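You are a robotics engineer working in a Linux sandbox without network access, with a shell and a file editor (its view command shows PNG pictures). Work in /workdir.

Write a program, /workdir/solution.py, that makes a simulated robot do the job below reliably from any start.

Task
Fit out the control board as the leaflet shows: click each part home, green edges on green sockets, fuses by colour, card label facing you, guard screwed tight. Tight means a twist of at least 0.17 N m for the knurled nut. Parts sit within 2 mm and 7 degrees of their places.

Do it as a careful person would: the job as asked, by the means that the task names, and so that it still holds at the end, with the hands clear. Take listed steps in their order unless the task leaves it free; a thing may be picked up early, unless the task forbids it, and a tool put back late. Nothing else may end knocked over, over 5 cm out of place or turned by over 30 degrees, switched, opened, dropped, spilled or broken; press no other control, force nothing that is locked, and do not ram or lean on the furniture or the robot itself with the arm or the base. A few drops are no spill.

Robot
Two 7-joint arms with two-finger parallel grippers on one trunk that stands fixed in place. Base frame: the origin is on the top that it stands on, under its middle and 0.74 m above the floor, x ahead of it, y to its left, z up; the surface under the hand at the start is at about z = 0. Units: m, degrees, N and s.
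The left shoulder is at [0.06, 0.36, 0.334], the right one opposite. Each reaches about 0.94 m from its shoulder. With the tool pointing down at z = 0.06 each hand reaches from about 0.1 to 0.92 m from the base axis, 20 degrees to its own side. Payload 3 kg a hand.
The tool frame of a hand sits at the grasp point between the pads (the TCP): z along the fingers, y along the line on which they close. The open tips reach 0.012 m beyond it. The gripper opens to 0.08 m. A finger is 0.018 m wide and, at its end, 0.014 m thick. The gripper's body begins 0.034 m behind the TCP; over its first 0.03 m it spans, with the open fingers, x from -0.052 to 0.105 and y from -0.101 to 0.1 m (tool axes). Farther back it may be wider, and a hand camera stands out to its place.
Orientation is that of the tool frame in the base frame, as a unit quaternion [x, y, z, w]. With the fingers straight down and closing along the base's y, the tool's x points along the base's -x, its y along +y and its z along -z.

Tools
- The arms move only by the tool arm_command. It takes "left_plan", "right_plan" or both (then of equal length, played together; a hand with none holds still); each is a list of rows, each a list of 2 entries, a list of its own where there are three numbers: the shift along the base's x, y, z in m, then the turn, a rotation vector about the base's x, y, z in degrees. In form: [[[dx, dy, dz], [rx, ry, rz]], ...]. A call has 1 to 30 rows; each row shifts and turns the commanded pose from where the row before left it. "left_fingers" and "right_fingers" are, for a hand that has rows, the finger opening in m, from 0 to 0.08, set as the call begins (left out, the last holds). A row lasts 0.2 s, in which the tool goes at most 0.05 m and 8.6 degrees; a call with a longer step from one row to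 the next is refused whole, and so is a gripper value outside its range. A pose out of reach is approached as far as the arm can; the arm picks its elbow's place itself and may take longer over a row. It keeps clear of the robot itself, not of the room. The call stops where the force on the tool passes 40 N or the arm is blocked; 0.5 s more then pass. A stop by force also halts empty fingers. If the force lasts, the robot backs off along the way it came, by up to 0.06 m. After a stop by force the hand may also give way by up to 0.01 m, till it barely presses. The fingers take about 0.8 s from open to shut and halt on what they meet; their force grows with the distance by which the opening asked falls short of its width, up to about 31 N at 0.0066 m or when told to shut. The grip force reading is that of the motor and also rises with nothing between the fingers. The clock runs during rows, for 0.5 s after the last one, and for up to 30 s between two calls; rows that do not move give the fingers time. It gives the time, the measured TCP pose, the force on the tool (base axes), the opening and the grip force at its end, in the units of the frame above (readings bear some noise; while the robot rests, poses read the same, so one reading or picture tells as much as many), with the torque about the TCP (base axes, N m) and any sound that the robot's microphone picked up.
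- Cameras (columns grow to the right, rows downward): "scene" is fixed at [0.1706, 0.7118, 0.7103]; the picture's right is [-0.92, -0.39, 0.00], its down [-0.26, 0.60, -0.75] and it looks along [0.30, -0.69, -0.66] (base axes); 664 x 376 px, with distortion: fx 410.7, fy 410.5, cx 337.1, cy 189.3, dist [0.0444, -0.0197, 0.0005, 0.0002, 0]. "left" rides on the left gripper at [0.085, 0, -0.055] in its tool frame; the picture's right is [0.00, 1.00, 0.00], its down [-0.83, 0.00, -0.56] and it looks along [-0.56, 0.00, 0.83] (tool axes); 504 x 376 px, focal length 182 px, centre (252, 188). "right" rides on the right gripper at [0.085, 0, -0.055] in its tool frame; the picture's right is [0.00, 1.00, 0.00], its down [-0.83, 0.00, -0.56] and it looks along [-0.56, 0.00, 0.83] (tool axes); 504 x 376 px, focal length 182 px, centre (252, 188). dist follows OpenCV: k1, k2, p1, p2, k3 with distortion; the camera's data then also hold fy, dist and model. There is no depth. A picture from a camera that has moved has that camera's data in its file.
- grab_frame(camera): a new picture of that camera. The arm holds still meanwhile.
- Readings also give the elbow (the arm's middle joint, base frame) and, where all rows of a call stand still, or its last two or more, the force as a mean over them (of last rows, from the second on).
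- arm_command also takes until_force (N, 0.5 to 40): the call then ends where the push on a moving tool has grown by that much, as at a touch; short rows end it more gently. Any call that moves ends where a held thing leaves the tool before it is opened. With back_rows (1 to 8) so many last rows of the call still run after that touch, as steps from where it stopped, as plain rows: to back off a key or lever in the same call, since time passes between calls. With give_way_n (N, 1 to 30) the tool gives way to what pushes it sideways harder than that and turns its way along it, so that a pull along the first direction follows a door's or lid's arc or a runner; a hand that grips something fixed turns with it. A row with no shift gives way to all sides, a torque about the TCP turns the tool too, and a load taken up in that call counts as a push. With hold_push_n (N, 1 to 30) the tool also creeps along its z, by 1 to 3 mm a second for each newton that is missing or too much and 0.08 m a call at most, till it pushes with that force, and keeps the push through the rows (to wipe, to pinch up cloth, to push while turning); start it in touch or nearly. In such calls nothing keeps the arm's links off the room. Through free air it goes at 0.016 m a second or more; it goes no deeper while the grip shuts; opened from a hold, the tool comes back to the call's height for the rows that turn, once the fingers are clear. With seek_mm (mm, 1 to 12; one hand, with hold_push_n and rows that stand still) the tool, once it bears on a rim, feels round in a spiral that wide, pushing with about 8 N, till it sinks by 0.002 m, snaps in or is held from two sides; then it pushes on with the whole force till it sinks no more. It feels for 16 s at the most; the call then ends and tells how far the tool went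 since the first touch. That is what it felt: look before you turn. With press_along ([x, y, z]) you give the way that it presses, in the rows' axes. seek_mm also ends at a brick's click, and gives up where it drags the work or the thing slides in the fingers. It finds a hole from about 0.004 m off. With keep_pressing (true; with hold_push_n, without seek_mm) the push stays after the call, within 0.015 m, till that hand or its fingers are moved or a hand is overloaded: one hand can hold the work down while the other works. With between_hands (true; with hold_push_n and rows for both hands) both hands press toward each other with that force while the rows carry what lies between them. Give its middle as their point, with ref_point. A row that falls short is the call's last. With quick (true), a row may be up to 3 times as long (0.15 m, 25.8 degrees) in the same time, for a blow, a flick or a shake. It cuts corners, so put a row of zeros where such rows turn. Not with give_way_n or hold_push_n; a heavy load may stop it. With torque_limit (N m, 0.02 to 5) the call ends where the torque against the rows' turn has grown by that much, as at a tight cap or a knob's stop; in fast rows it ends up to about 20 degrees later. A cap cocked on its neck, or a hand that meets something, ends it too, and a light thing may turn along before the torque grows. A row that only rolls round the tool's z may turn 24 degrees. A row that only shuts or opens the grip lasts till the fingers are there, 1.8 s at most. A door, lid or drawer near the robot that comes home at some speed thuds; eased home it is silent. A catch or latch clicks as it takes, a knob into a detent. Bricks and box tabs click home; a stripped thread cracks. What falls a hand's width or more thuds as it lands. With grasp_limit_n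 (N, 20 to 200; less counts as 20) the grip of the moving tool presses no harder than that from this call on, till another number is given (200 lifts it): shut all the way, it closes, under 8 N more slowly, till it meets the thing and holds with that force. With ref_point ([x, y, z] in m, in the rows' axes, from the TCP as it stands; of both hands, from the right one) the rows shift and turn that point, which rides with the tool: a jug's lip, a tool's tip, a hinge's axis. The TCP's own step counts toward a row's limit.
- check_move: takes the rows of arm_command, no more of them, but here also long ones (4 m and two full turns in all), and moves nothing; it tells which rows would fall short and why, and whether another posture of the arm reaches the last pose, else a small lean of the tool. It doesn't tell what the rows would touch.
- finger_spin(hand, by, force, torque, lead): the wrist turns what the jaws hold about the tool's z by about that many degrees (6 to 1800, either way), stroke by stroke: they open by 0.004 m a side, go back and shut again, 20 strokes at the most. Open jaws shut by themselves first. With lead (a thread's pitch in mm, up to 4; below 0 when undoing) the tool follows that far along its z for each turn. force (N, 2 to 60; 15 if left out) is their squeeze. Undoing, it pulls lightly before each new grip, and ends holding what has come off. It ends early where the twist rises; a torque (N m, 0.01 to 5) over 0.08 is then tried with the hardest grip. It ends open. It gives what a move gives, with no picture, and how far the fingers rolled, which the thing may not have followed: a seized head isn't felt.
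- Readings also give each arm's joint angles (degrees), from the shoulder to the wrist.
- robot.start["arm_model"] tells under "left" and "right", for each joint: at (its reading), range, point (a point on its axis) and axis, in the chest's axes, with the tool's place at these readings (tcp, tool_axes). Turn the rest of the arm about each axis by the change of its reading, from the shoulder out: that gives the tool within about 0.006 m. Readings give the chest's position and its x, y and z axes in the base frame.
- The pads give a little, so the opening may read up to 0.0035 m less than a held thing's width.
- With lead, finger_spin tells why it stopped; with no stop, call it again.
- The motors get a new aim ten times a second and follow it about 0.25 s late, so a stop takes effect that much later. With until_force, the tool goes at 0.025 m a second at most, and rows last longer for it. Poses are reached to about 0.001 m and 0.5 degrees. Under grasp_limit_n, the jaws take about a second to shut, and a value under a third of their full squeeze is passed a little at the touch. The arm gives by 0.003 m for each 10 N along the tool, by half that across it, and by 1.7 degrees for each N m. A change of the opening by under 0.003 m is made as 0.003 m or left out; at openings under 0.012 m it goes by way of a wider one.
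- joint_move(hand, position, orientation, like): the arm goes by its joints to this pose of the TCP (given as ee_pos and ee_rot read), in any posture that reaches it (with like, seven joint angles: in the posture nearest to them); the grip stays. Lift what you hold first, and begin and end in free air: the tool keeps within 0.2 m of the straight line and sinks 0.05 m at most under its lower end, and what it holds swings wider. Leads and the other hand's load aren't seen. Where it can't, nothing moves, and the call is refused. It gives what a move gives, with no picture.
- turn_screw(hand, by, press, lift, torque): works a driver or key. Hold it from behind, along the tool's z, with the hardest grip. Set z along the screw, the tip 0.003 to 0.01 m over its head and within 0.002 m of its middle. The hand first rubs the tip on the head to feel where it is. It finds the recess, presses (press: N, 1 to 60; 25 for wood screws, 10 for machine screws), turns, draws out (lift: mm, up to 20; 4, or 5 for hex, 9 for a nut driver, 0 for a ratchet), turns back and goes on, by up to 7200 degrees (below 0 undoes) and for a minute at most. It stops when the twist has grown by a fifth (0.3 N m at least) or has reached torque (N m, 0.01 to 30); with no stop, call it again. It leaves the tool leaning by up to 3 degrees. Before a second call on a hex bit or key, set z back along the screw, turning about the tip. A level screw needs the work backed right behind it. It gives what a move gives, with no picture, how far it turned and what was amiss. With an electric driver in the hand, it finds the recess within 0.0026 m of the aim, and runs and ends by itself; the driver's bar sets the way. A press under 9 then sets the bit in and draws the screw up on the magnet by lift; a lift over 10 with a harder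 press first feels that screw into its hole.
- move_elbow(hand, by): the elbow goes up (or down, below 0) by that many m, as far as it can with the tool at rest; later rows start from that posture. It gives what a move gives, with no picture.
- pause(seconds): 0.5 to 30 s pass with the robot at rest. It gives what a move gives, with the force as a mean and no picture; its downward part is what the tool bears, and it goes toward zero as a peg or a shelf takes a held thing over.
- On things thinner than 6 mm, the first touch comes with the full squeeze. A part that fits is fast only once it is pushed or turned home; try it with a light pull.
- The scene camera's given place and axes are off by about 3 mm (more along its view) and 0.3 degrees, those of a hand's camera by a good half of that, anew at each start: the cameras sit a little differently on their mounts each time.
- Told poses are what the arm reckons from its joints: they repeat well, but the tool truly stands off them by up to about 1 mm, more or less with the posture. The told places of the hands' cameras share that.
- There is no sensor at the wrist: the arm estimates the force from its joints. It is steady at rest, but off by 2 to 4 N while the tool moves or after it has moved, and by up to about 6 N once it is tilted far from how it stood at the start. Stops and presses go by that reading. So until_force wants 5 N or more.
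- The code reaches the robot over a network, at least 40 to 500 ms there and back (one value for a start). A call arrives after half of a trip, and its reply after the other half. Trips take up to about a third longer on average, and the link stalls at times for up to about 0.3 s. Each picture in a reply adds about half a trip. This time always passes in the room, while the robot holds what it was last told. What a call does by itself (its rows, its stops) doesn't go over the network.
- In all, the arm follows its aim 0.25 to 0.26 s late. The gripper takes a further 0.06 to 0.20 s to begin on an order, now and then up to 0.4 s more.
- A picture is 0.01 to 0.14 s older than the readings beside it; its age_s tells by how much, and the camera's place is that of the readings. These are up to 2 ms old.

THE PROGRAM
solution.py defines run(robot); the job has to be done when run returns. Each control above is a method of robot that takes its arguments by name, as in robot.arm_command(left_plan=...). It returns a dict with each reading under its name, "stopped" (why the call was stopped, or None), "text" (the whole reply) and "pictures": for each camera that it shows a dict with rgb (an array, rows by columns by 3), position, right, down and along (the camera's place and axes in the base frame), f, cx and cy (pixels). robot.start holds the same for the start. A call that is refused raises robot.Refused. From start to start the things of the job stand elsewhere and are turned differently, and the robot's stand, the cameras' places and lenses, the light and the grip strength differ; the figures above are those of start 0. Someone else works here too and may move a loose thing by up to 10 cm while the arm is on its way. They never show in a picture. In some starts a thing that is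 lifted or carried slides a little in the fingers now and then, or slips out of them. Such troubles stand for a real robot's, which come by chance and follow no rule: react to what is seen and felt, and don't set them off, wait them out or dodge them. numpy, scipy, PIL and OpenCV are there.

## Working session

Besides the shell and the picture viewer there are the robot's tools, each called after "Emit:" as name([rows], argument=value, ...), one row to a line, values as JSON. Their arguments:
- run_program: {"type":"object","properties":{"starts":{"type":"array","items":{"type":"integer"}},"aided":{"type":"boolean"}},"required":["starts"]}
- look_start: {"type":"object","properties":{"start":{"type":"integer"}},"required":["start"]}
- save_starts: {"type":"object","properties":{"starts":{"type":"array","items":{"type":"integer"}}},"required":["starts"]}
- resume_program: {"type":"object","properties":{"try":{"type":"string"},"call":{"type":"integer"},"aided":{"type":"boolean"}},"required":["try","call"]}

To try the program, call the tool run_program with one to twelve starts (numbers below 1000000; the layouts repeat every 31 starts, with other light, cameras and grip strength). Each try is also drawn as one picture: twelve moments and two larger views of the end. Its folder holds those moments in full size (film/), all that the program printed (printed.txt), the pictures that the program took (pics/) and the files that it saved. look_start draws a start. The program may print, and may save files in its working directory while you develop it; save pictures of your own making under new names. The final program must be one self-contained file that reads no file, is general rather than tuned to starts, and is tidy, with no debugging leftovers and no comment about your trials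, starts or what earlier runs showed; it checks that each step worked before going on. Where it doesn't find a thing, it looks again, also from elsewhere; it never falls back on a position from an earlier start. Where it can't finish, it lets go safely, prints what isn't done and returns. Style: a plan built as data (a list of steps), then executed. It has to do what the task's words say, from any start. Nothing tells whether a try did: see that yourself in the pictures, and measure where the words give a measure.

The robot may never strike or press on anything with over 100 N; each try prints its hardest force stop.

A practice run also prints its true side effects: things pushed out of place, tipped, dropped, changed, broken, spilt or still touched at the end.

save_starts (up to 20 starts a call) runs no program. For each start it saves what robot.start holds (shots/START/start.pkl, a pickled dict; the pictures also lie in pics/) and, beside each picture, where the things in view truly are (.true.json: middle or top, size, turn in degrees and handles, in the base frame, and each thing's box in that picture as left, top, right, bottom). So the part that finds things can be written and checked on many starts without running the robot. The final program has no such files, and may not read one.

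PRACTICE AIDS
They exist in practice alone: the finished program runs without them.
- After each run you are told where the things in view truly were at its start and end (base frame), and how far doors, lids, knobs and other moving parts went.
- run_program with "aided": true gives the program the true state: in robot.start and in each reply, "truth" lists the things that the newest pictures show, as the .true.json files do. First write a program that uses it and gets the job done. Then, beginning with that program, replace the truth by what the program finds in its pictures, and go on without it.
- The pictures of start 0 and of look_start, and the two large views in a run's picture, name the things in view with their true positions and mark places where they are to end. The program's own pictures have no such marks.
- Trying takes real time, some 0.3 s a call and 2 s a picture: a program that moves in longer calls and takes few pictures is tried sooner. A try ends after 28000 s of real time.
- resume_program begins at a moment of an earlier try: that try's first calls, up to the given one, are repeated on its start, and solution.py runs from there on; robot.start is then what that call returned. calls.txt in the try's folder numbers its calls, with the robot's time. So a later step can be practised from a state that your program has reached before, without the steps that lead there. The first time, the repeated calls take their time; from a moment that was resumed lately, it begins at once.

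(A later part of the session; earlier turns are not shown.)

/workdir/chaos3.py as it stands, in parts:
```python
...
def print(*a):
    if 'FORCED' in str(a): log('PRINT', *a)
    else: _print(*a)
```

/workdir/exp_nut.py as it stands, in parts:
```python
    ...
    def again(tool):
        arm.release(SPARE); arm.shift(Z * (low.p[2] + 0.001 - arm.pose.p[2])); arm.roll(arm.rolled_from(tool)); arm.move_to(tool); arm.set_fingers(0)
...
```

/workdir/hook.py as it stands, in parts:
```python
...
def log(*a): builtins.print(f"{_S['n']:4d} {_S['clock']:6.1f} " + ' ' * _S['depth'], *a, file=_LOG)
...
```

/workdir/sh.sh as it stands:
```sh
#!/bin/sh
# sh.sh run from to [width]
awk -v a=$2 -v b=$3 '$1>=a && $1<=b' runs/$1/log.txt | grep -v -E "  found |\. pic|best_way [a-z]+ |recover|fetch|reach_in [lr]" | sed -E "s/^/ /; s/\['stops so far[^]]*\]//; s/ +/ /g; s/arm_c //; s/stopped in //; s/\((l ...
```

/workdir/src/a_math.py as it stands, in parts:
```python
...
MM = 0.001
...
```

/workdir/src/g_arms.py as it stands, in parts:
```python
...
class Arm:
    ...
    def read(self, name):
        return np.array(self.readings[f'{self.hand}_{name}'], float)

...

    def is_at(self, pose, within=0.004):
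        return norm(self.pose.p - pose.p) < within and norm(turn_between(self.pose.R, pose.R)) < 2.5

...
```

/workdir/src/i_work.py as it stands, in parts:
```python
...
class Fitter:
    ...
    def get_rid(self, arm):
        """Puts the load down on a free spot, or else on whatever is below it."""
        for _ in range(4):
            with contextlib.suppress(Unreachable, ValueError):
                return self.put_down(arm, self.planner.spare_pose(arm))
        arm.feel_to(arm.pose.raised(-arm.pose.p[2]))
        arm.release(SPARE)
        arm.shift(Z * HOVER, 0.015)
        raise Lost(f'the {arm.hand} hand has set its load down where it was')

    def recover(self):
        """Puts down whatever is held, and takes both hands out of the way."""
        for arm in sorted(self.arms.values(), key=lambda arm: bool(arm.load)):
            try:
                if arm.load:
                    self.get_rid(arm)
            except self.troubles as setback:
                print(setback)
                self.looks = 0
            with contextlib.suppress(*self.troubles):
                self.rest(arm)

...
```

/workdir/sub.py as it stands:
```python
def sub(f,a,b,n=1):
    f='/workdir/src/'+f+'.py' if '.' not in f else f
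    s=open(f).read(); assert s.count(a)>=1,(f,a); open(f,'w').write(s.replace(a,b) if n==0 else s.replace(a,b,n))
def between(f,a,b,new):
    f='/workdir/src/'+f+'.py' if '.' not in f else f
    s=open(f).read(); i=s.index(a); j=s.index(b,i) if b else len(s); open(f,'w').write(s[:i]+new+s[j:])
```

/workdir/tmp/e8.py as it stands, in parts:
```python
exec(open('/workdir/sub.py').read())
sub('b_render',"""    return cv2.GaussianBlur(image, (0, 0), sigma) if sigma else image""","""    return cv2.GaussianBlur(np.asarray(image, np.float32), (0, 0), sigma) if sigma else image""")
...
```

Emit:
run_program(starts=[413,415,416,417,419,425,426,429,430,433], aided=true)

```text
start 413: the program ran to its end; ended at 2278 s after 1054 calls; force stops 0; side effects: none; picture: runs/048_start413/film.png
truly, at the start (base frame, m): driver guard middle [0.425, -0.195, 0.005], turned 80.0 degrees; stepper driver middle [0.397, 0.143, 0.008], turned -75.0 degrees; stepper driver middle [0.249, 0.241, 0.008], turned 42.0 degrees; stepper driver middle [0.321, 0.331, 0.008], turned 98.0 degrees; stepper driver middle [0.448, 0.158, 0.008], turned 148.0 degrees; stepper driver middle [0.393, 0.254, 0.008], turned -99.0 degrees; fuse middle [0.213, -0.151, 0.002], turned 4.0 degrees; fuse middle [0.2, -0.002, 0.002], turned 96.0 degrees; wireless module middle [0.142, 0.21, 0.007], turned -13.0 degrees; memory card middle [0.337, -0.223, 0.021], turned -74.0 degrees; knurled nut middle [0.173, 0.123, 0.007], turned 51.0 degrees; knurled nut middle [0.103, 0.018, 0.007], turned 133.0 degrees; leaflet middle [0.633, 0.11, 0.133], turned -82.0 degrees; slot rack middle [0.322, -0.175, 0.009], turned -74.0 degrees
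truly, at the end (base frame, m): driver guard middle [0.343, 0.09, 0.051], turned 90.0 degrees; stepper driver middle [0.343, 0.146, 0.029], turned -89.0 degrees; stepper driver middle [0.343, 0.09, 0.029], turned -91.0 degrees; stepper driver middle [0.343, 0.118, 0.029], turned -90.0 degrees; stepper driver middle [0.343, 0.034, 0.029], turned -90.0 degrees; stepper driver middle [0.343, 0.062, 0.029], turned -90.0 degrees; fuse middle [0.285, 0.162, 0.026], turned 90.0 degrees; fuse middle [0.285, 0.129, 0.026], turned -90.0 degrees; wireless module middle [0.285, 0.082, 0.024], turned -90.0 degrees; memory card middle [0.285, 0.028, 0.03], turned -90.0 degrees; knurled nut middle [0.343, 0.005, 0.063], turned -135.0 degrees; knurled nut middle [0.343, 0.175, 0.063], turned 170.0 degrees; ring gear middle [0.185, -0.8, 0.008], turned -90.0 degrees; cross brace middle [0.35, -0.755, 0.005], turned -82.0 degrees; sun gear middle [0.35, -0.865, 0.034], turned -80.0 degrees; gearbox base middle [0.25, -1.025, 0.034], turned -90.0 degrees
408 yellow fuse: the yellow fuse slipped out of the left hand
561 wireless module: the wireless module slipped out of the right hand
652 wireless module: the wireless module had to be dragged out of a tight spot

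start 415: the program ran to its end; ended at 1531 s after 757 calls; force stops 1, the hardest at 59 N; side effects: none; picture: runs/048_start415/film.png
truly, at the start (base frame, m): driver guard middle [0.411, -0.234, 0.005], turned 127.0 degrees; stepper driver middle [0.163, 0.255, 0.008], turned 3.0 degrees; stepper driver middle [0.184, -0.027, 0.008], turned 132.0 degrees; stepper driver middle [0.397, 0.113, 0.008], turned 17.0 degrees; stepper driver middle [0.374, 0.406, 0.008], turned -32.0 degrees; stepper driver middle [0.183, 0.4, 0.008], turned 12.0 degrees; fuse middle [0.179, -0.191, 0.002], turned 132.0 degrees; fuse middle [0.305, -0.17, 0.002], turned -168.0 degrees; wireless module middle [0.348, 0.29, 0.007], turned 119.0 degrees; memory card middle [0.242, -0.175, 0.021], turned -87.0 degrees; knurled nut middle [0.374, -0.056, 0.007], turned -141.0 degrees; knurled nut middle [0.196, 0.064, 0.007], turned -78.0 degrees; leaflet middle [0.595, 0.124, 0.133], turned -72.0 degrees; slot rack middle [0.24, -0.125, 0.009], turned -87.0 degrees
truly, at the end (base frame, m): driver guard middle [0.343, 0.091, 0.051], turned 90.0 degrees; stepper driver middle [0.343, 0.118, 0.029], turned -90.0 degrees; stepper driver middle [0.343, 0.062, 0.029], turned -90.0 degrees; stepper driver middle [0.343, 0.09, 0.029], turned -90.0 degrees; stepper driver middle [0.343, 0.034, 0.029], turned -90.0 degrees; stepper driver middle [0.343, 0.146, 0.029], turned -90.0 degrees; fuse middle [0.285, 0.162, 0.026], turned 90.0 degrees; fuse middle [0.285, 0.128, 0.026], turned 90.0 degrees; wireless module middle [0.285, 0.082, 0.023], turned -90.0 degrees; memory card middle [0.285, 0.028, 0.03], turned -90.0 degrees; knurled nut middle [0.343, 0.175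, 0.063], turned -162.0 degrees; knurled nut middle [0.343, 0.005, 0.063], turned 127.0 degrees; ring gear middle [0.185, -0.8, 0.008], turned -90.0 degrees; cross brace middle [0.35, -0.755, 0.005], turned -82.0 degrees; sun gear middle [0.35, -0.865, 0.034], turned -80.0 degrees; gearbox base middle [0.25, -1.025, 0.034], turned -90.0 degrees

start 416: the program ran to its end; ended at 1491 s after 882 calls; force stops 0; side effects: none; picture: runs/048_start416/film.png
truly, at the start (base frame, m): driver guard middle [0.387, -0.043, 0.005], turned -88.0 degrees; stepper driver middle [0.165, 0.302, 0.008], turned 152.0 degrees; stepper driver middle [0.372, 0.453, 0.008], turned -11.0 degrees; stepper driver middle [0.145, 0.243, 0.008], turned 4.0 degrees; stepper driver middle [0.439, 0.422, 0.008], turned -14.0 degrees; stepper driver middle [0.448, 0.275, 0.008], turned -23.0 degrees; fuse middle [0.116, 0.146, 0.002], turned 121.0 degrees; fuse middle [0.243, 0.039, 0.002], turned 9.0 degrees; wireless module middle [0.36, 0.372, 0.007], turned -44.0 degrees; memory card middle [0.205, -0.119, 0.021], turned -123.0 degrees; knurled nut middle [0.371, -0.188, 0.007], turned 81.0 degrees; knurled nut middle [0.262, -0.186, 0.007], turned -120.0 degrees; leaflet middle [0.603, 0.153, 0.133], turned -92.0 degrees; cracked gear middle [0.3, 0.63, 0.012], turned -90.0 degrees; clamp knob middle [0.32, 0.768, 0.099], turned -90.0 degrees
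truly, at the end (base frame, m): driver guard middle [0.343, 0.19, 0.051], turned -90.0 degrees; stepper driver middle [0.343, 0.246, 0.029], turned -90.0 degrees; stepper driver middle [0.343, 0.162, 0.029], turned -90.0 degrees; stepper driver middle [0.343, 0.134, 0.029], turned -90.0 degrees; fuse middle [0.285, 0.262, 0.026], turned 90.0 degrees; fuse middle [0.285, 0.228, 0.026], turned 90.0 degrees; wireless module middle [0.285, 0.182, 0.024], turned -90.0 degrees; memory card middle [0.285, 0.128, 0.03], turned -90.0 degrees; knurled nut middle [0.343, 0.105, 0.063], turned -140.0 degrees; knurled nut middle [0.343, 0.275, 0.063], turned 121.0 degrees; gear guard middle [0.32, 0.789, 0.088], turned -90.0 degrees; new gear middle [0.32, 0.768, 0.072], turned -82.0 degrees; ring gear middle [0.185, -0.7, 0.008], turned -90.0 degrees; sun gear middle [0.35, -0.765, 0.034], turned -80.0 degrees; cross brace middle [0.35, -0.655, 0.005], turned -82.0 degrees; gearbox base middle [0.25, -0.925, 0.034], turned -90.0 degrees
40 driver E1: the stepper driver slipped out of the left hand

start 417: the program ran to its end; ended at 2756 s after 1310 calls; force stops 0; side effects: none; picture: runs/048_start417/film.png
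truly, at the start (base frame, m): driver guard middle [0.457, -0.175, 0.005], turned -22.0 degrees; stepper driver middle [0.227, 0.359, 0.008], turned 42.0 degrees; stepper driver middle [0.274, 0.32, 0.008], turned -88.0 degrees; stepper driver middle [0.151, 0.173, 0.008], turned -102.0 degrees; stepper driver middle [0.141, 0.439, 0.008], turned 103.0 degrees; stepper driver middle [0.393, 0.305, 0.008], turned -20.0 degrees; fuse middle [0.264, -0.11, 0.002], turned -85.0 degrees; fuse middle [0.329, -0.055, 0.002], turned 3.0 degrees; wireless module middle [0.428, 0.437, 0.007], turned 4.0 degrees; memory card middle [0.262, -0.18, 0.021], turned -67.0 degrees; knurled nut middle [0.21, 0.111, 0.007], turned 91.0 degrees; knurled nut middle [0.118, 0.031, 0.007], turned -127.0 degrees; leaflet middle [0.546, 0.155, 0.133], turned -90.0 degrees
truly, at the end (base frame, m): stepper driver middle [0.343, 0.168, 0.029], turned -90.0 degrees; stepper driver middle [0.343, 0.112, 0.029], turned -90.0 degrees; stepper driver middle [0.343, 0.084, 0.029], turned -90.0 degrees; stepper driver middle [0.343, 0.196, 0.029], turned -90.0 degrees; stepper driver middle [0.343, 0.14, 0.029], turned -90.0 degrees; fuse middle [0.285, 0.212, 0.026], turned 90.0 degrees; fuse middle [0.285, 0.178, 0.026], turned 90.0 degrees; wireless module middle [0.306, -0.811, 0.007], turned 85.0 degrees; knurled nut middle [0.21, 0.111, 0.007], turned 91.0 degrees; knurled nut middle [0.118, 0.031, 0.007], turned -127.0 degrees; clamp knob middle [0.32, 0.718, 0.099], turned -90.0 degrees; gear guard middle [0.32, 0.739, 0.088], turned -90.0 degrees; new gear middle [0.32, 0.718, 0.072], turned -82.0 degrees; ring gear middle [0.185, -0.75, 0.008], turned -90.0 degrees; cross brace middle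 [0.35, -0.705, 0.005], turned -82.0 degrees; sun gear middle [0.35, -0.815, 0.034], turned -80.0 degrees
42 driver E1: the stepper driver slipped out of the right hand
199 driver Z: the stepper driver slipped out of the left hand
256 driver Z: the stepper driver is no longer where it was
446 driver X: the stepper driver slipped out of the left hand
787 wireless module: the wireless module slipped out of the right hand
838 wireless module: no wireless module is found within reach
883 wireless module: no wireless module is found within reach
928 wireless module: no wireless module is found within reach
973 wireless module: no wireless module is found within reach
1034 wireless module: the left hand did not get hold of the wireless module
1085 wireless module: no wireless module is found within reach
1130 wireless module: no wireless module is found within reach
1175 wireless module: no wireless module is found within reach
1220 wireless module: no wireless module is found within reach
1265 wireless module: no wireless module is found within reach
1310 wireless module: no wireless module is found within reach
1310 Not done: wireless module, memory card, guard, right nut, left nut

start 419: the program ran to its end; ended at 1486 s after 882 calls; force stops 0; side effects: none; picture: runs/048_start419/film.png
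truly, at the start (base frame, m): driver guard middle [0.372, -0.196, 0.005], turned -77.0 degrees; stepper driver middle [0.051, 0.212, 0.008], turned -156.0 degrees; stepper driver middle [0.388, 0.029, 0.008], turned -96.0 degrees; stepper driver middle [0.171, -0.085, 0.008], turned -119.0 degrees; stepper driver middle [0.353, 0.075, 0.008], turned -11.0 degrees; stepper driver middle [0.235, 0.195, 0.008], turned 64.0 degrees; fuse middle [0.278, -0.21, 0.002], turned -134.0 degrees; fuse middle [0.275, -0.12, 0.002], turned -33.0 degrees; wireless module middle [0.404, 0.286, 0.007], turned 116.0 degrees; memory card middle [0.155, -0.266, 0.021], turned -116.0 degrees; knurled nut middle [0.414, 0.1, 0.007], turned -136.0 degrees; knurled nut middle [0.068, -0.041, 0.007], turned -91.0 degrees; leaflet middle [0.561, -0.052, 0.133], turned -88.0 degrees; cross brace middle [0.3, -0.805, 0.005], turned -82.0 degrees
truly, at the end (base frame, m): driver guard middle [0.293, 0.041, 0.051], turned -90.0 degrees; stepper driver middle [0.293, 0.096, 0.029], turned -90.0 degrees; stepper driver middle [0.293, 0.068, 0.029], turned -90.0 degrees; stepper driver middle [0.293, 0.012, 0.029], turned -90.0 degrees; stepper driver middle [0.293, -0.016, 0.029], turned -90.0 degrees; stepper driver middle [0.293, 0.04, 0.029], turned -90.0 degrees; fuse middle [0.235, 0.112, 0.026], turned 90.0 degrees; fuse middle [0.235, 0.078, 0.026], turned 90.0 degrees; wireless module middle [0.235, 0.032, 0.024], turned -90.0 degrees; memory card middle [0.235, -0.022, 0.03], turned -89.0 degrees; knurled nut middle [0.293, -0.045, 0.063], turned 76.0 degrees; knurled nut middle [0.293, 0.125, 0.063], turned 40.0 degrees; gear guard middle [0.27, 0.639, 0.088], turned -90.0 degrees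; new gear middle [0.27, 0.618, 0.072], turned -82.0 degrees; cross brace middle [0.3, -0.805, 0.005], turned -82.0 degrees; ring gear middle [0.135, -0.85, 0.008], turned -90.0 degrees
679 left nut: the knurled nut slipped out of the right hand

start 425: the program ran to its end; ended at 1777 s after 971 calls; force stops 2, the hardest at 53 N; side effects: none; picture: runs/048_start425/film.png
truly, at the start (base frame, m): driver guard middle [0.472, -0.062, 0.005], turned -69.0 degrees; stepper driver middle [0.182, 0.32, 0.008], turned 41.0 degrees; stepper driver middle [0.166, 0.226, 0.008], turned 110.0 degrees; stepper driver middle [0.427, 0.187, 0.008], turned -141.0 degrees; stepper driver middle [0.192, 0.133, 0.008], turned 168.0 degrees; stepper driver middle [0.387, 0.433, 0.008], turned -43.0 degrees; fuse middle [0.195, -0.128, 0.002], turned -118.0 degrees; fuse middle [0.314, 0.023, 0.002], turned 51.0 degrees; wireless module middle [0.211, 0.419, 0.007], turned -116.0 degrees; memory card middle [0.257, -0.142, 0.021], turned -91.0 degrees; knurled nut middle [0.081, 0.092, 0.007], turned 132.0 degrees; knurled nut middle [0.495, 0.175, 0.007], turned -88.0 degrees; leaflet middle [0.632, 0.286, 0.133], turned -87.0 degrees; slot rack middle [0.259, -0.092, 0.009], turned -91.0 degrees
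truly, at the end (base frame, m): driver guard middle [0.343, 0.19, 0.051], turned -90.0 degrees; stepper driver middle [0.343, 0.246, 0.029], turned -90.0 degrees; stepper driver middle [0.343, 0.218, 0.029], turned -90.0 degrees; stepper driver middle [0.343, 0.134, 0.029], turned -90.0 degrees; stepper driver middle [0.343, 0.162, 0.029], turned -90.0 degrees; stepper driver middle [0.343, 0.19, 0.029], turned -90.0 degrees; fuse middle [0.285, 0.262, 0.026], turned 90.0 degrees; fuse middle [0.285, 0.228, 0.026], turned 90.0 degrees; wireless module middle [0.285, 0.182, 0.023], turned -90.0 degrees; memory card middle [0.285, 0.128, 0.03], turned -90.0 degrees; knurled nut middle [0.343, 0.275, 0.063], turned 122.0 degrees; knurled nut middle [0.343, 0.105, 0.063], turned 165.0 degrees; clamp knob middle [0.32, 0.768, 0.099], turned -90.0 degrees; gear guard middle [0.32, 0.789, 0.088], turned -90.0 degrees; new gear middle [0.32, 0.768, 0.072], turned -82.0 degrees; ring gear middle [0.185, -0.7, 0.008], turned -90.0 degrees
38 driver E1: the left hand did not get hold of the stepper driver
173 driver E0: the stepper driver slipped out of the left hand

start 426: the program ran to its end; ended at 1592 s after 862 calls; force stops 2, the hardest at 42 N; side effects: none; picture: runs/048_start426/film.png
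truly, at the start (base frame, m): driver guard middle [0.513, -0.241, 0.005], turned -125.0 degrees; stepper driver middle [0.417, 0.055, 0.008], turned -151.0 degrees; stepper driver middle [0.179, 0.242, 0.008], turned -138.0 degrees; stepper driver middle [0.357, 0.264, 0.008], turned 68.0 degrees; fuse middle [0.415, -0.104, 0.002], turned 150.0 degrees; fuse middle [0.215, -0.047, 0.002], turned -168.0 degrees; wireless module middle [0.266, 0.283, 0.007], turned 145.0 degrees; memory card middle [0.234, -0.202, 0.021], turned -72.0 degrees; knurled nut middle [0.213, 0.094, 0.007], turned 71.0 degrees; leaflet middle [0.603, 0.219, 0.133], turned -77.0 degrees
truly, at the end (base frame, m): driver guard middle [0.343, 0.091, 0.051], turned -90.0 degrees; stepper driver middle [0.343, 0.062, 0.029], turned -90.0 degrees; stepper driver middle [0.343, 0.09, 0.029], turned -90.0 degrees; stepper driver middle [0.343, 0.118, 0.029], turned -90.0 degrees; stepper driver middle [0.343, 0.146, 0.029], turned -90.0 degrees; stepper driver middle [0.343, 0.034, 0.029], turned -90.0 degrees; fuse middle [0.285, 0.162, 0.026], turned 90.0 degrees; fuse middle [0.285, 0.128, 0.026], turned 90.0 degrees; wireless module middle [0.285, 0.082, 0.024], turned -90.0 degrees; memory card middle [0.285, 0.028, 0.03], turned -90.0 degrees; knurled nut middle [0.343, 0.175, 0.063], turned -49.0 degrees; knurled nut middle [0.343, 0.005, 0.063], turned 141.0 degrees; ring gear middle [0.185, -0.8, 0.008], turned -90.0 degrees; cross brace middle [0.35, -0.755, 0.005], turned -82.0 degrees; sun gear middle [0.35, -0.865, 0.034], turned -80.0 degrees; gearbox base middle [0.25, -1.025, 0.034], turned -90.0 degrees
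581 right nut: the knurled nut slipped out of the right hand

start 429: the program ran to its end; ended at 1137 s after 705 calls; force stops 0; side effects: none; picture: runs/048_start429/film.png
truly, at the start (base frame, m): driver guard middle [0.427, -0.151, 0.005], turned -78.0 degrees; stepper driver middle [0.371, 0.203, 0.008], turned 105.0 degrees; stepper driver middle [0.434, 0.12, 0.008], turned -57.0 degrees; stepper driver middle [0.314, 0.25, 0.008], turned 105.0 degrees; stepper driver middle [0.43, -0.015, 0.008], turned -15.0 degrees; stepper driver middle [0.462, 0.248, 0.008], turned -145.0 degrees; fuse middle [0.246, -0.16, 0.002], turned 19.0 degrees; fuse middle [0.283, -0.089, 0.002], turned 60.0 degrees; wireless module middle [0.268, 0.283, 0.007], turned -171.0 degrees; knurled nut middle [0.411, -0.29, 0.007], turned 150.0 degrees; leaflet middle [0.621, 0.011, 0.133], turned -92.0 degrees
truly, at the end (base frame, m): driver guard middle [0.344, 0.04, 0.051], turned -90.0 degrees; stepper driver middle [0.343, 0.068, 0.029], turned -90.0 degrees; stepper driver middle [0.343, -0.016, 0.029], turned -90.0 degrees; stepper driver middle [0.343, 0.096, 0.029], turned -90.0 degrees; stepper driver middle [0.343, 0.04, 0.029], turned -90.0 degrees; stepper driver middle [0.343, 0.012, 0.029], turned -89.0 degrees; fuse middle [0.285, 0.112, 0.026], turned 90.0 degrees; fuse middle [0.285, 0.078, 0.026], turned 90.0 degrees; wireless module middle [0.285, 0.032, 0.024], turned -90.0 degrees; memory card middle [0.285, -0.022, 0.03], turned -90.0 degrees; knurled nut middle [0.343, -0.045, 0.063], turned 143.0 degrees; knurled nut middle [0.343, 0.125, 0.063], turned -143.0 degrees; gear guard middle [0.32, 0.639, 0.088], turned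 -90.0 degrees; new gear middle [0.32, 0.618, 0.072], turned -82.0 degrees; scrap tray middle [0.33, 0.83, 0.014], turned -90.0 degrees; ring gear middle [0.185, -0.85, 0.008], turned -90.0 degrees

start 430: the program ran to its end; ended at 1375 s after 832 calls; force stops 0; side effects: none; picture: runs/048_start430/film.png
truly, at the start (base frame, m): driver guard middle [0.422, -0.337, 0.005], turned -164.0 degrees; stepper driver middle [0.209, 0.028, 0.008], turned -117.0 degrees; stepper driver middle [0.371, 0.323, 0.008], turned -97.0 degrees; stepper driver middle [0.31, 0.313, 0.008], turned -19.0 degrees; stepper driver middle [0.501, 0.194, 0.008], turned 106.0 degrees; stepper driver middle [0.456, 0.013, 0.008], turned 124.0 degrees; fuse middle [0.413, -0.188, 0.002], turned 146.0 degrees; fuse middle [0.374, -0.128, 0.002], turned -31.0 degrees; wireless module middle [0.376, 0.174, 0.007], turned -23.0 degrees; memory card middle [0.248, -0.28, 0.021], turned -91.0 degrees; knurled nut middle [0.166, -0.263, 0.007], turned -108.0 degrees; knurled nut middle [0.16, -0.023, 0.007], turned 170.0 degrees; leaflet middle [0.641, 0.011, 0.133], turned -89.0 degrees; slot rack middle [0.249, -0.23, 0.009], turned -91.0 degrees
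truly, at the end (base frame, m): driver guard middle [0.343, -0.009, 0.051], turned 90.0 degrees; stepper driver middle [0.343, -0.01, 0.029], turned -90.0 degrees; stepper driver middle [0.343, -0.038, 0.029], turned -90.0 degrees; stepper driver middle [0.343, 0.018, 0.029], turned -90.0 degrees; stepper driver middle [0.343, 0.046, 0.029], turned -90.0 degrees; stepper driver middle [0.343, -0.066, 0.029], turned -90.0 degrees; fuse middle [0.285, 0.062, 0.026], turned 90.0 degrees; fuse middle [0.285, 0.028, 0.027], turned 90.0 degrees; wireless module middle [0.285, -0.018, 0.024], turned -90.0 degrees; memory card middle [0.285, -0.072, 0.03], turned -90.0 degrees; knurled nut middle [0.343, 0.075, 0.063], turned 81.0 degrees; knurled nut middle [0.343, -0.095, 0.063], turned -24.0 degrees; clamp knob middle [0.32, 0.568, 0.099], turned -90.0 degrees; gear guard middle [0.32, 0.589, 0.088], turned -90.0 degrees; new gear middle [0.32, 0.568, 0.072], turned -82.0 degrees; scrap tray middle [0.33, 0.78, 0.014], turned -90.0 degrees

start 433: the program ran to its end; ended at 2664 s after 1298 calls; force stops 0; side effects: none; picture: runs/048_start433/film.png
truly, at the start (base frame, m): driver guard middle [0.329, -0.224, 0.005], turned -105.0 degrees; stepper driver middle [0.434, 0.219, 0.008], turned -58.0 degrees; stepper driver middle [0.283, 0.367, 0.008], turned -64.0 degrees; stepper driver middle [0.148, 0.141, 0.008], turned 175.0 degrees; stepper driver middle [0.379, 0.301, 0.008], turned 174.0 degrees; stepper driver middle [0.224, 0.239, 0.008], turned -112.0 degrees; fuse middle [0.104, -0.112, 0.005], turned -148.0 degrees; fuse middle [0.215, 0.042, 0.002], turned -18.0 degrees; wireless module middle [0.108, 0.237, 0.007],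 turned 116.0 degrees; knurled nut middle [0.258, -0.077, 0.007], turned 67.0 degrees; knurled nut middle [0.235, -0.281, 0.007], turned 150.0 degrees; leaflet middle [0.609, -0.042, 0.133], turned -86.0 degrees
truly, at the end (base frame, m): driver guard middle [0.344, 0.09, 0.051], turned -90.0 degrees; stepper driver middle [0.343, 0.146, 0.029], turned -90.0 degrees; stepper driver middle [0.343, 0.118, 0.029], turned -90.0 degrees; stepper driver middle [0.343, 0.09, 0.029], turned -90.0 degrees; stepper driver middle [0.343, 0.034, 0.029], turned -90.0 degrees; stepper driver middle [0.343, 0.062, 0.029], turned -90.0 degrees; fuse middle [0.285, 0.162, 0.026], turned 90.0 degrees; fuse middle [0.285, 0.128, 0.026], turned -90.0 degrees; wireless module middle [0.285, 0.082, 0.024], turned -89.0 degrees; memory card middle [0.285, 0.028, 0.03], turned -90.0 degrees; knurled nut middle [0.343, 0.005, 0.063], turned 156.0 degrees; knurled nut middle [0.343, 0.175, 0.063], turned -138.0 degrees; clamp knob middle [0.32, 0.668, 0.099], turned -90.0 degrees; gear guard middle [0.32, 0.689, 0.088], turned -90.0 degrees; new gear middle [0.32, 0.668, 0.072], turned -82.0 degrees; ring gear middle [0.185, -0.8, 0.008], turned -90.0 degrees
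182 driver Z: the stepper driver slipped out of the right hand
447 blue fuse: the left hand did not get hold of the blue fuse
513 blue fuse: the left hand did not get hold of the blue fuse
591 blue fuse: the left hand did not get hold of the blue fuse
650 blue fuse: the blue fuse had to be dragged out of a tight spot
786 yellow fuse: the right hand did not get hold of the yellow fuse
1141 left nut: the knurled nut slipped out of the right hand
```

```bash
cd /workdir; ./sh.sh 048_start417 735 790 175 | grep -v -E "found" | tail -60; ./sh.sh 048_start417 1018 1036 175 | grep -v -E "found|go_to|joint"
```

```text
755 . l joint 0 -> [366.0 572.9 273.1]y123 l-3,-4 F [0.2, -0.3, 0.0] op 0.025 40.0 
756 . l joint 0 -> [435.3 362.7 295.1]y40 l9,-4 F [1.6, 2.7, 0.1] op 0.025 40.1 
757 . l joint 0 -> [361.0 144.0 271.5]y-46 l17,-13 F [-0.6, 3.4, 1.7] op 0.025 39.8 
758 . l joint 0 -> [360.1 -20.0 90.7]y-116 l0,0 F [-0.4, 1.0, -0.5] op 0.025 39.6 
758 go_to = True
760 . l 4 -> [359.8 -20.0 37.9]y-116 l-0,-0 F [-0.8, -0.3, 1.8] op 0.025 40.4 
761 . l 15 force=6 -> [360.0 -20.3 14.9]y-116 l-0,0 F [1.7, 2.3, 3.1] op 0.025 40.3 row 15 : TOUCH
762 . l 1 fingers=0.0375 -> [359.9 -20.3 14.9]y-116 l-0,0 F [1.3, 2.0, 2.4] op 0.0371 0.1 
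763 . l 3 -> [360.0 -20.2 53.5]y-117 l0,0 F [0.9, -0.3, -1.0] op 0.0371 0.1 
764 . l 1 fingers=0.0 -> [360.0 -19.9 53.4]y-117 l1,0 F [0.9, -0.3, -0.9] op 0.0 31.1 
765 . l 1 fingers=0.0375 -> [360.0 -19.9 53.4]y-117 l1,0 F [0.9, -0.2, -1.0] op 0.0378 0.1 
766 . l 1 -> [359.9 -19.8 73.2]y-116 l-0,0 F [0.2, 1.6, -2.9] op 0.0378 0.0 
766 best_way = Way(70 right wireless module[360.0 -20.0 6.3]h154 up[0. 0. 1.] s1.00 w31.6 meet None aside None sp12 drag None)
766 travel left [240.0 710.0 330.0]y60 l0,-0
766 go_to left .
767 . l joint 0 -> [263.8 23.2 142.1]y-126 l15,16 F [2.0, -0.4, -1.0] op 0.0378 0.0 
768 . l joint 0 -> [437.2 354.5 272.0]y-30 l1,11 F [2.0, 0.8, -0.2] op 0.0378 0.1 
769 . l joint 0 -> [249.5 620.4 376.8]y63 l-3,-4 F [1.2, -0.2, -0.6] op 0.0378 0.0 
770 . l joint 0 -> [240.2 709.6 329.9]y60 l0,0 F [-0.5, 0.6, -1.2] op 0.0378 0.0 
770 go_to = True
770 take right wireless module[360.0 -20.0 6.3]h154 up[0. 0. 1.] s1.00 .
770 travel right [360.0 -20.0 77.7]y-26 l0,-0 0.0436 .
771 . r 1 fingers=0.0436 -> [240.3 -709.8 329.9]y-60 l0,0 F [-0.2, 1.0, 0.2] op 0.0441 0.0 
771 go_to right .
772 . r joint 0 -> [239.8 -709.8 400.3]y-60 l0,0 F [-0.1, -0.9, 0.9] op 0.0441 0.1 
773 . r joint 0 -> [466.5 -393.6 264.8]y-47 l-4,2 F [-1.1, -1.0, 1.8] op 0.0441 0.0 
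774 . r joint 0 -> [284.5 -64.3 138.7]y-33 l-5,1 F [0.2, 2.2, 0.5] op 0.0441 0.2 
775 . r joint 0 -> [359.7 -20.3 77.6]y-26 l-0,0 F [-0.1, 0.6, 1.5] op 0.0441 0.0 
775 go_to = True
776 look_again right wireless module[360.0 -20.0 6.3]h154 up[0. 0. 1.] s1.00
777 look_again = wireless module[359.3 -20.0 6.3]h154 up[0. 0. 1.] s0.62
777 TRUTH wireless module [0.36, -0.02, 0.007] 154.0 0 err [-0.7 -0.0 -0.7]
778 . r 3 -> [359.6 -19.3 42.6]y-26 l-0,-0 F [-1.5, -0.8, -0.6] op 0.0441 0.1 
779 . r 13 force=6 -> [359.6 -20.7 18.1]y-26 l-0,-0 F [0.5, -0.9, 0.3] op 0.0441 0.1 
779 reach_in = True
780 . r 1 fingers=0.0 -> [359.7 -20.8 18.2]y-26 l0,0 F [-3.2, 0.5, 0.7] op 0.0308 39.5 
780 take = True
781 . r 8 -> [359.4 -21.6 94.5]y-26 l0,0 F [-1.0, -0.2, 0.3] op 0.0308 40.4 
781 click_home right wireless module
781 set_on right wireless module
781 gauge right wireless module
781 aim right wireless module
781 travel right [285.3 132.7 61.9]y90 l0,-0
781 go_to right .
782 . r joint 0 -> [359.0 -21.9 164.6]y-26 l0,1 F [-1.0, -0.4, -0.3] op 0.0308 40.4 
783 . r joint 0 -> [327.3 68.1 128.0]y31 l3,3 F [-0.8, 0.0, -0.5] op 0.0308 39.8 
784 . r joint 0 -> [285.0 132.7 62.5]y90 l0,-0 F [-1.7, -1.1, 0.1] op 0.0308 40.1 
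784 go_to = True
786 inspect_load . .
786 load [1.4 0.0 -0.4] sw0.3 s0.57
786 TRUTH wireless module [0.286, 0.132, 0.05] -90.0 0 err [-1.0 -0.7 1.5]
786 aim = [284.1 133.9 34.0]y90 l0,-0
786 lower right [283.6 133.9 34.0]y110 l0,0 wireless module
787 . r 3 -> [290.3 138.0 61.7]y108 l1,0 F [2.4, -6.9, 28.6] op 0.0023 35.5 row 3 : the held thing left the tool 
787 PRINT wireless module: the wireless module slipped out of the right hand
787 travel right [240.0 -710.0 330.0]y-60 l0,-0
787 go_to right .
788 . r joint 0 -> [185.2 7.9 113.2]y118 l-21,17 F [0.0, 0.8, -2.0] op 0.0004 40.1 
789 . r joint 0 -> [436.7 -317.0 259.4]y26 l-2,13 F [0.0, -0.9, -1.0] op 0.0004 39.9 
790 . r joint 0 -> [249.9 -621.3 377.1]y-63 l3,-4 F [-1.9, 0.7, 2.0] op 0.0004 40.1 
1018 best_way = Way(873 left wireless module[348.4 656.2 12.3]h179 up[-0.05 0.8 0.6 ] s0.53 w26.7 meet None aside [184.5 57.6 8.6]y65 l60,111 sp12 drag None)
1018 take left wireless module[348.4 656.2 12.3]h179 up[-0.05 0.8 0.6 ] s0.53 .
1018 travel left [348.0 626.2 78.8]y89 l20,-0 0.0387 .
1019 . l 1 fingers=0.0387 -> [240.2 710.2 330.1]y60 l0,-0 F [0.9, 1.0, -0.2] op 0.0382 0.0 
1025 look_again left wireless module[348.4 656.2 12.3]h179 up[-0.05 0.8 0.6 ] s0.53
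1026 look_again = wireless module[350.4 665.2 6.5]h-90 up[0. 0. 1.] s0.42
1026 TRUTH new gear [0.32, 0.718, 0.072] -82.0 0 err [30.4 -52.8 -65.5]
1026 take = False
1026 best_way = Way(978 left wireless module[350.4 665.2 6.5]h-90 up[0. 0. 1.] s0.42 w37.5 meet None aside [360.0 -20.0 0.0]y120 l0,0 sp12 drag None)
1026 take left wireless module[350.4 665.2 6.5]h-90 up[0. 0. 1.] s0.42 .
1026 travel left [356.2 643.0 70.6]y105 l19,5 0.0495 .
1027 . l 1 fingers=0.0495 -> [348.0 626.1 79.0]y89 l20,-0 F [1.6, 1.9, -0.2] op 0.0491 0.1 
1029 look_again left wireless module[350.4 665.2 6.5]h-90 up[0. 0. 1.] s0.42
1030 look_again = wireless module[349.5 665.5 6.4]h-91 up[0. 0. 1.] s0.43
1030 TRUTH new gear [0.32, 0.718, 0.072] -82.0 0 err [29.5 -52.5 -65.6]
1031 . l 3 -> [351.8 654.7 37.4]y104 l19,4 F [-0.3, 0.8, 3.6] op 0.0491 0.0 
1032 . l 12 force=6 -> [351.5 658.0 32.1]y104 l20,5 F [-0.7, 0.2, 2.5] op 0.0491 0.1 row 6 : TOUCH
1033 . l 9 force=6 -> [351.7 658.0 31.9]y104 l20,5 F [-0.8, 0.6, 0.5] op 0.0491 0.0 row 3 : TOUCH
1033 reach_in = False
1034 . l 3 -> [355.2 642.7 69.9]y104 l19,5 F [-0.2, -1.2, -2.0] op 0.0491 0.0 
1034 PRINT wireless module: the left hand did not get hold of the wireless module
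1034 travel left [240.0 710.0 330.0]y60 l0,-0
```

```bash
cd /workdir && cat > tmp/x.py <<'E'
import re,glob,collections
C=collections.Counter()
for f in sorted(glob.glob('/workdir/runs/0[2-4]*/log.txt')):
    L=open(f).read().split('\n')
    for i,l in enumerate(L):
        m=re.search(r'PRINT .*the (.*) slipped out of the (\w)',l)
        if m:
            h=m.group(2); seq=[]
            for k in L[i-1:i+40]:
                n=re.search(r'\. %s (arm_c|joint).* F (\[.*?\]) .*op ([-\d.]+) ([\d.]+)'%h,k)
                if n:
                    if 'fingers=' in k and seq: break
                    seq.append((float(n.group(3)),float(n.group(4)),n.group(2)))
            if len(seq)>1:
                C[seq[-1][0]]+=1
                if seq[-1][0]>0.0001 or max(abs(x) for x in eval(seq[0][2]))>8: print(f[14:-8],l.split()[0],m.group(1),seq[0],[s[:2] for s in seq[1:4]])
print(sorted(C.items()))
E
python tmp/x.py
```

```text
048_start417 787 wireless module (0.0023, 35.5, '[2.4, -6.9, 28.6]') [(0.0004, 40.1), (0.0004, 39.9), (0.0004, 40.1)]
[(0.0, 119), (0.0004, 1)]
```

```bash
cd /workdir && ./sh.sh 048_start425 24 38 175 | grep -v -E "found|go_to|joint|travel"; echo; ./sh.sh 048_start433 760 786 175 | grep -v -E "found|go_to|joint|travel"; echo; for x in "436 447" "500 513" "580 591"; do ./sh.sh 048_start433 $x 175 | grep -v -E "found|go_to|joint|travel"; done
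```

```text
27 best_way = Way(71 left driver[386.9 433.3 8.8]h-43 up[ 0.97 0. -0.26] s0.77 w20.4 meet [440.0 258.7 111.3]y90 l-135,0 aside None sp12 drag None)
27 take left driver[386.9 433.3 8.8]h-43 up[ 0.97 0. -0.26] s0.77 .
28 . l 1 fingers=0.0324 -> [239.7 709.9 330.0]y60 l-0,-0 F [0.5, 1.5, -1.1] op 0.0321 0.0 
32 look_again left driver[386.9 433.3 8.8]h-43 up[ 0.97 0. -0.26] s0.77
33 look_again = driver[387.3 434.0 8.6]h-43 up[ 0.97 0. -0.26] s0.90
33 TRUTH driver [0.387, 0.433, 0.008] -43.0 105 err [0.3 1.0 0.6]
34 . l 3 -> [387.7 434.4 42.8]y-43 l10,11 F [0.0, 1.0, 0.4] op 0.0321 0.1 
35 . l 13 force=6 -> [382.1 437.7 17.9]y-43 l10,11 F [0.4, 1.3, -0.2] op 0.0321 0.2 
35 reach_in = True
36 . l 1 fingers=0.0 -> [382.1 437.7 17.9]y-43 l10,11 F [0.3, 1.3, -0.2] op 0.0 21.6 
37 . l 1 fingers=0.0324 -> [382.1 437.7 17.8]y-43 l10,11 F [0.3, 1.3, -0.2] op 0.0319 0.0 
38 . l 3 -> [394.1 428.2 75.7]y-43 l10,11 F [-0.4, 0.8, -1.5] op 0.0319 0.0 
38 PRINT driver E1: the left hand did not get hold of the driver

760 . r 3 -> [284.4 161.3 53.1]y110 l2,1 F [-0.8, -0.9, -0.9] op 0.004 42.0 
761 . r 8 force=6 -> [285.1 161.8 49.1]y110 l2,1 F [-0.2, -1.9, -1.8] op 0.004 42.0 row 5 : TOUCH
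762 . r 3 n=6 -> [285.1 161.9 49.0]y110 l3,1 F [-2.0, -3.0, 6.8] op 0.004 42.2 
762 lower = 0.0069
762 gauge = [284.6 160.9 42.6]y90 l2,0
762 lower right [284.6 160.9 42.6]y90 l2,0 blue fuse
763 . r 1 -> [285.2 161.5 49.8]y110 l2,1 F [0.2, -1.9, -2.6] op 0.004 41.5 
764 . r 3 -> [284.4 161.1 54.7]y90 l2,0 F [0.9, -1.0, -2.3] op 0.004 42.0 
765 . r 8 force=6 -> [284.9 161.5 47.8]y90 l2,0 F [1.0, -1.3, -1.3] op 0.004 42.4 row 6 : TOUCH
766 . r 3 n=6 -> [285.1 161.4 47.7]y90 l3,0 F [1.2, -1.4, 6.6] op 0.004 41.8 
766 lower = 0.0051
766 set_on = [284.6 160.9 42.6]y90 l2,0
766 press right [284.6 160.9 42.6]y90 l2,0
767 . r 2 -> [285.1 161.4 47.6]y90 l3,0 F [0.5, -6.1, 12.2] op 0.004 42.0 
768 . r 2 -> [285.2 161.1 47.3]y90 l3,0 F [-0.4, -6.2, 15.5] op 0.004 42.4 
769 . r 2 -> [285.3 160.8 46.7]y90 l3,0 F [-1.0, -6.9, 18.4] op 0.004 42.1 
770 . r 2 -> [285.4 160.5 46.2]y90 l3,-0 F [0.3, -8.0, 21.5] op 0.004 41.8 
771 . r 2 -> [285.1 160.3 42.5]y90 l3,-0 F [1.5, -1.6, 16.3] op 0.004 41.5 ['heard: snap']
772 . r 1 -> [285.1 160.4 42.5]y90 l2,0 F [0.9, -4.0, 9.8] op 0.004 41.4 
772 press = True
772 leave right blue fuse
773 . r 1 fingers=0.014 -> [285.1 160.3 42.4]y90 l2,0 F [0.5, -0.3, -1.4] op 0.0139 0.1 
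774 . r 4 -> [283.8 160.3 87.8]y90 l2,0 F [0.5, -1.5, -1.9] op 0.0139 0.0 
774 carry_out = True
774 carry_out yellow fuse .
774 best_way = Way(383 right yellow fuse[214.4 42.4 3.2]h-18 up[0. 1. 0.05] s0.81 w17.5 meet [439.9 -258.8 111.8]y-1 l134,-1 aside None sp8 drag None)
774 take right yellow fuse[214.4 42.4 3.2]h-18 up[0. 1. 0.05] s0.81 .
775 . r 1 fingers=0.0255 -> [284.0 160.4 87.7]y90 l2,0 F [0.4, -1.9, -2.0] op 0.0259 0.1 
779 look_again right yellow fuse[214.4 42.4 3.2]h-18 up[0. 1. 0.05] s0.81
780 look_again = yellow fuse[215.4 42.0 3.1]h-18 up[0. 1. 0.05] s0.80
780 TRUTH fuse [0.215, 0.042, 0.002] -18.0 87 err [0.4 0.0 1.1]
781 . r 3 -> [217.9 51.2 37.6]y-108 l-5,2 F [0.8, -1.0, 1.1] op 0.0259 0.1 
782 . r 12 force=6 -> [218.5 49.0 15.6]y-108 l-5,1 F [-0.1, -0.9, 0.2] op 0.0259 0.0 
783 . r 4 force=6 -> [218.5 49.7 12.9]y-108 l-5,1 F [-0.8, -0.7, -0.7] op 0.0259 0.0 row 4 : TOUCH
783 reach_in = True
784 . r 1 fingers=0.0 -> [218.5 49.7 12.9]y-108 l-5,1 F [-0.8, -0.7, -0.9] op 0.0 32.5 
785 . r 1 fingers=0.0255 -> [218.5 49.7 12.9]y-108 l-5,1 F [-0.7, -0.7, -1.2] op 0.0259 0.1 
786 . r 4 -> [218.7 53.6 72.5]y-108 l-5,1 F [0.8, -0.5, -2.3] op 0.0259 0.0 
786 PRINT yellow fuse: the right hand did not get hold of the yellow fuse

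438 look_again left blue fuse[103.5 -110.5 7.0]h-139 up[0. 1. 0.05] s0.54
439 look_again = blue fuse[103.0 -113.0 4.8]h-145 up[-0.24 0.97 -0.01] s0.77
439 TRUTH fuse [0.104, -0.112, 0.005] -148.0 87 err [-1.0 -1.0 -0.2]
439 take = False
439 best_way = Way(1103 left blue fuse[103.0 -113.0 4.8]h-145 up[-0.24 0.97 -0.01] s0.77 w24.5 meet None aside [408.8 -64.2 4.9]y78 l38,81 sp12 drag None)
439 take left blue fuse[103.0 -113.0 4.8]h-145 up[-0.24 0.97 -0.01] s0.77 .
440 . l 1 fingers=0.0365 -> [98.3 -105.1 77.8]y146 l-0,0 F [0.5, 0.9, -0.2] op 0.0362 0.1 
442 look_again left blue fuse[103.0 -113.0 4.8]h-145 up[-0.24 0.97 -0.01] s0.77
443 look_again = blue fuse[102.9 -112.9 4.8]h-145 up[-0.24 0.97 -0.01] s0.75
443 TRUTH fuse [0.104, -0.112, 0.005] -148.0 87 err [-1.1 -0.9 -0.2]
444 . l 3 -> [99.6 -110.6 41.9]y154 l-0,0 F [-0.3, 1.1, -0.3] op 0.0362 0.0 
445 . l 12 force=6 -> [99.9 -110.1 24.2]y154 l0,0 F [0.5, 1.0, 1.4] op 0.0362 0.0 row 11 : TOUCH
446 . l 3 force=6 -> [99.9 -110.3 24.1]y154 l0,0 F [0.2, 0.9, 1.7] op 0.0362 0.1 row 3 : TOUCH
446 reach_in = False
447 . l 3 -> [99.7 -109.7 77.6]y154 l-0,-0 F [0.8, 1.7, -0.8] op 0.0362 0.0 
447 PRINT blue fuse: the left hand did not get hold of the blue fuse
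500 best_way = Way(696 left blue fuse[103.0 -110.9 5.6]h-144 up[-0.17 0.99 0.03] s0.60 w21.7 meet None aside [408.9 -63.9 3.7]y76 l36,84 sp12 drag None)
500 take left blue fuse[103.0 -110.9 5.6]h-144 up[-0.17 0.99 0.03] s0.60 .
501 . l 1 fingers=0.0337 -> [240.6 709.9 329.9]y60 l0,0 F [0.7, 1.0, 0.9] op 0.0335 0.0 
507 look_again left blue fuse[103.0 -110.9 5.6]h-144 up[-0.17 0.99 0.03] s0.60
508 look_again = blue fuse[102.9 -113.4 5.5]h-146 up[-0.17 0.99 0.03] s0.70
508 TRUTH fuse [0.103, -0.112, 0.005] -149.0 87 err [-0.1 -1.4 0.5]
509 . l 1 fingers=0.0267 -> [97.3 -104.9 77.5]y142 l0,-0 F [1.6, 1.8, 0.3] op 0.0265 0.0 
510 . l 3 -> [98.2 -107.7 42.0]y140 l-0,0 F [1.3, 1.2, -0.1] op 0.0265 0.1 
511 . l 12 force=6 -> [96.9 -107.3 24.3]y139 l0,-0 F [2.0, 1.9, 0.4] op 0.0265 0.2 row 11 : TOUCH
512 . l 3 force=6 -> [96.8 -107.4 24.3]y139 l-0,-0 F [1.8, 2.1, 0.9] op 0.0265 0.1 row 3 : TOUCH
512 reach_in = False
513 . l 3 -> [97.0 -107.0 77.0]y140 l0,-0 F [0.2, 1.1, -0.1] op 0.0265 0.0 
513 PRINT blue fuse: the left hand did not get hold of the blue fuse
583 look_again left blue fuse[103.4 -113.2 5.5]h-146 up[-0.23 0.97 0. ] s0.73
584 look_again = blue fuse[103.1 -112.1 5.2]h-149 up[-0.23 0.97 0. ] s0.81
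584 TRUTH fuse [0.103, -0.112, 0.005] -149.0 87 err [0.1 -0.1 0.2]
585 . l 1 fingers=0.0338 -> [116.3 -114.8 76.3]y-12 l3,15 F [0.5, 0.1, 0.0] op 0.0333 0.1 
586 . l 3 -> [107.6 -112.2 42.3]y-14 l4,14 F [-0.2, 0.4, 1.3] op 0.0333 0.0 
587 . l 12 force=6 -> [101.8 -111.4 19.1]y-14 l4,14 F [0.9, -0.1, 1.1] op 0.0333 0.0 
588 . l 3 force=6 -> [101.9 -111.3 19.1]y-14 l4,14 F [0.0, 0.0, 0.8] op 0.0333 0.0 row 3 : TOUCH
588 reach_in = True
589 . l 1 fingers=0.0 -> [101.7 -111.2 19.1]y-14 l4,15 F [0.5, -0.3, -0.2] op 0.0 30.2 
590 . l 1 fingers=0.0338 -> [101.7 -111.2 19.2]y-14 l4,15 F [0.5, -0.4, -0.2] op 0.034 0.2 
591 . l 3 -> [116.4 -113.5 75.8]y-14 l4,15 F [0.5, 0.1, -0.3] op 0.034 0.0 
591 PRINT blue fuse: the left hand did not get hold of the blue fuse
```

```bash
cd /workdir && cat > tmp/e1.py <<'E'
exec(open('/workdir/sub.py').read())
sub('g_arms','''    def is_at(self, pose, within=0.004):''','''    def is_gripping(self):
        """Whether the jaws press on anything, which may also be a load that slipped and was caught again."""
        return self.opening > 0.15 * MM and self.read('grip_force') > 12

    def is_at(self, pose, within=0.004):''')
sub('i_work','''        """Puts the load down on a free spot, or else on whatever is below it."""
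        for _ in range(4):
''','''        """Puts down what the hand holds: a known load on a free spot, or else on whatever is below it."""
        for _ in range(4 if arm.load else 0):
''')
sub('i_work','''                if arm.load:
                    self.get_rid(arm)''','''                if arm.load or arm.is_gripping():
                    self.get_rid(arm)''')
E
python tmp/e1.py; cat > tmp/x.py <<'E'
import re,glob,collections
C=collections.Counter()
for f in sorted(glob.glob('/workdir/runs/0[2-4]*/log.txt')):
    L=open(f).read().split('\n')
    for i,l in enumerate(L):
        m=re.search(r'PRINT .*the (.*) slipped out of the (\w)',l)
        if m:
            n=re.search(r'op ([-\d.]+) ([\d.]+)',L[i-1])
            if n: C[(float(n.group(1)),float(n.group(2))>12)]+=1
print(sorted(C.items()))
E
python tmp/x.py; grep -h "fingers=0.0 " runs/04*/log.txt | grep -oE "op [-0-9.]+" | awk '$2<0.001' | sort | uniq -c
```

```text
[((0.0, True), 120), ((0.0023, True), 1)]
    358 op 0.0
```

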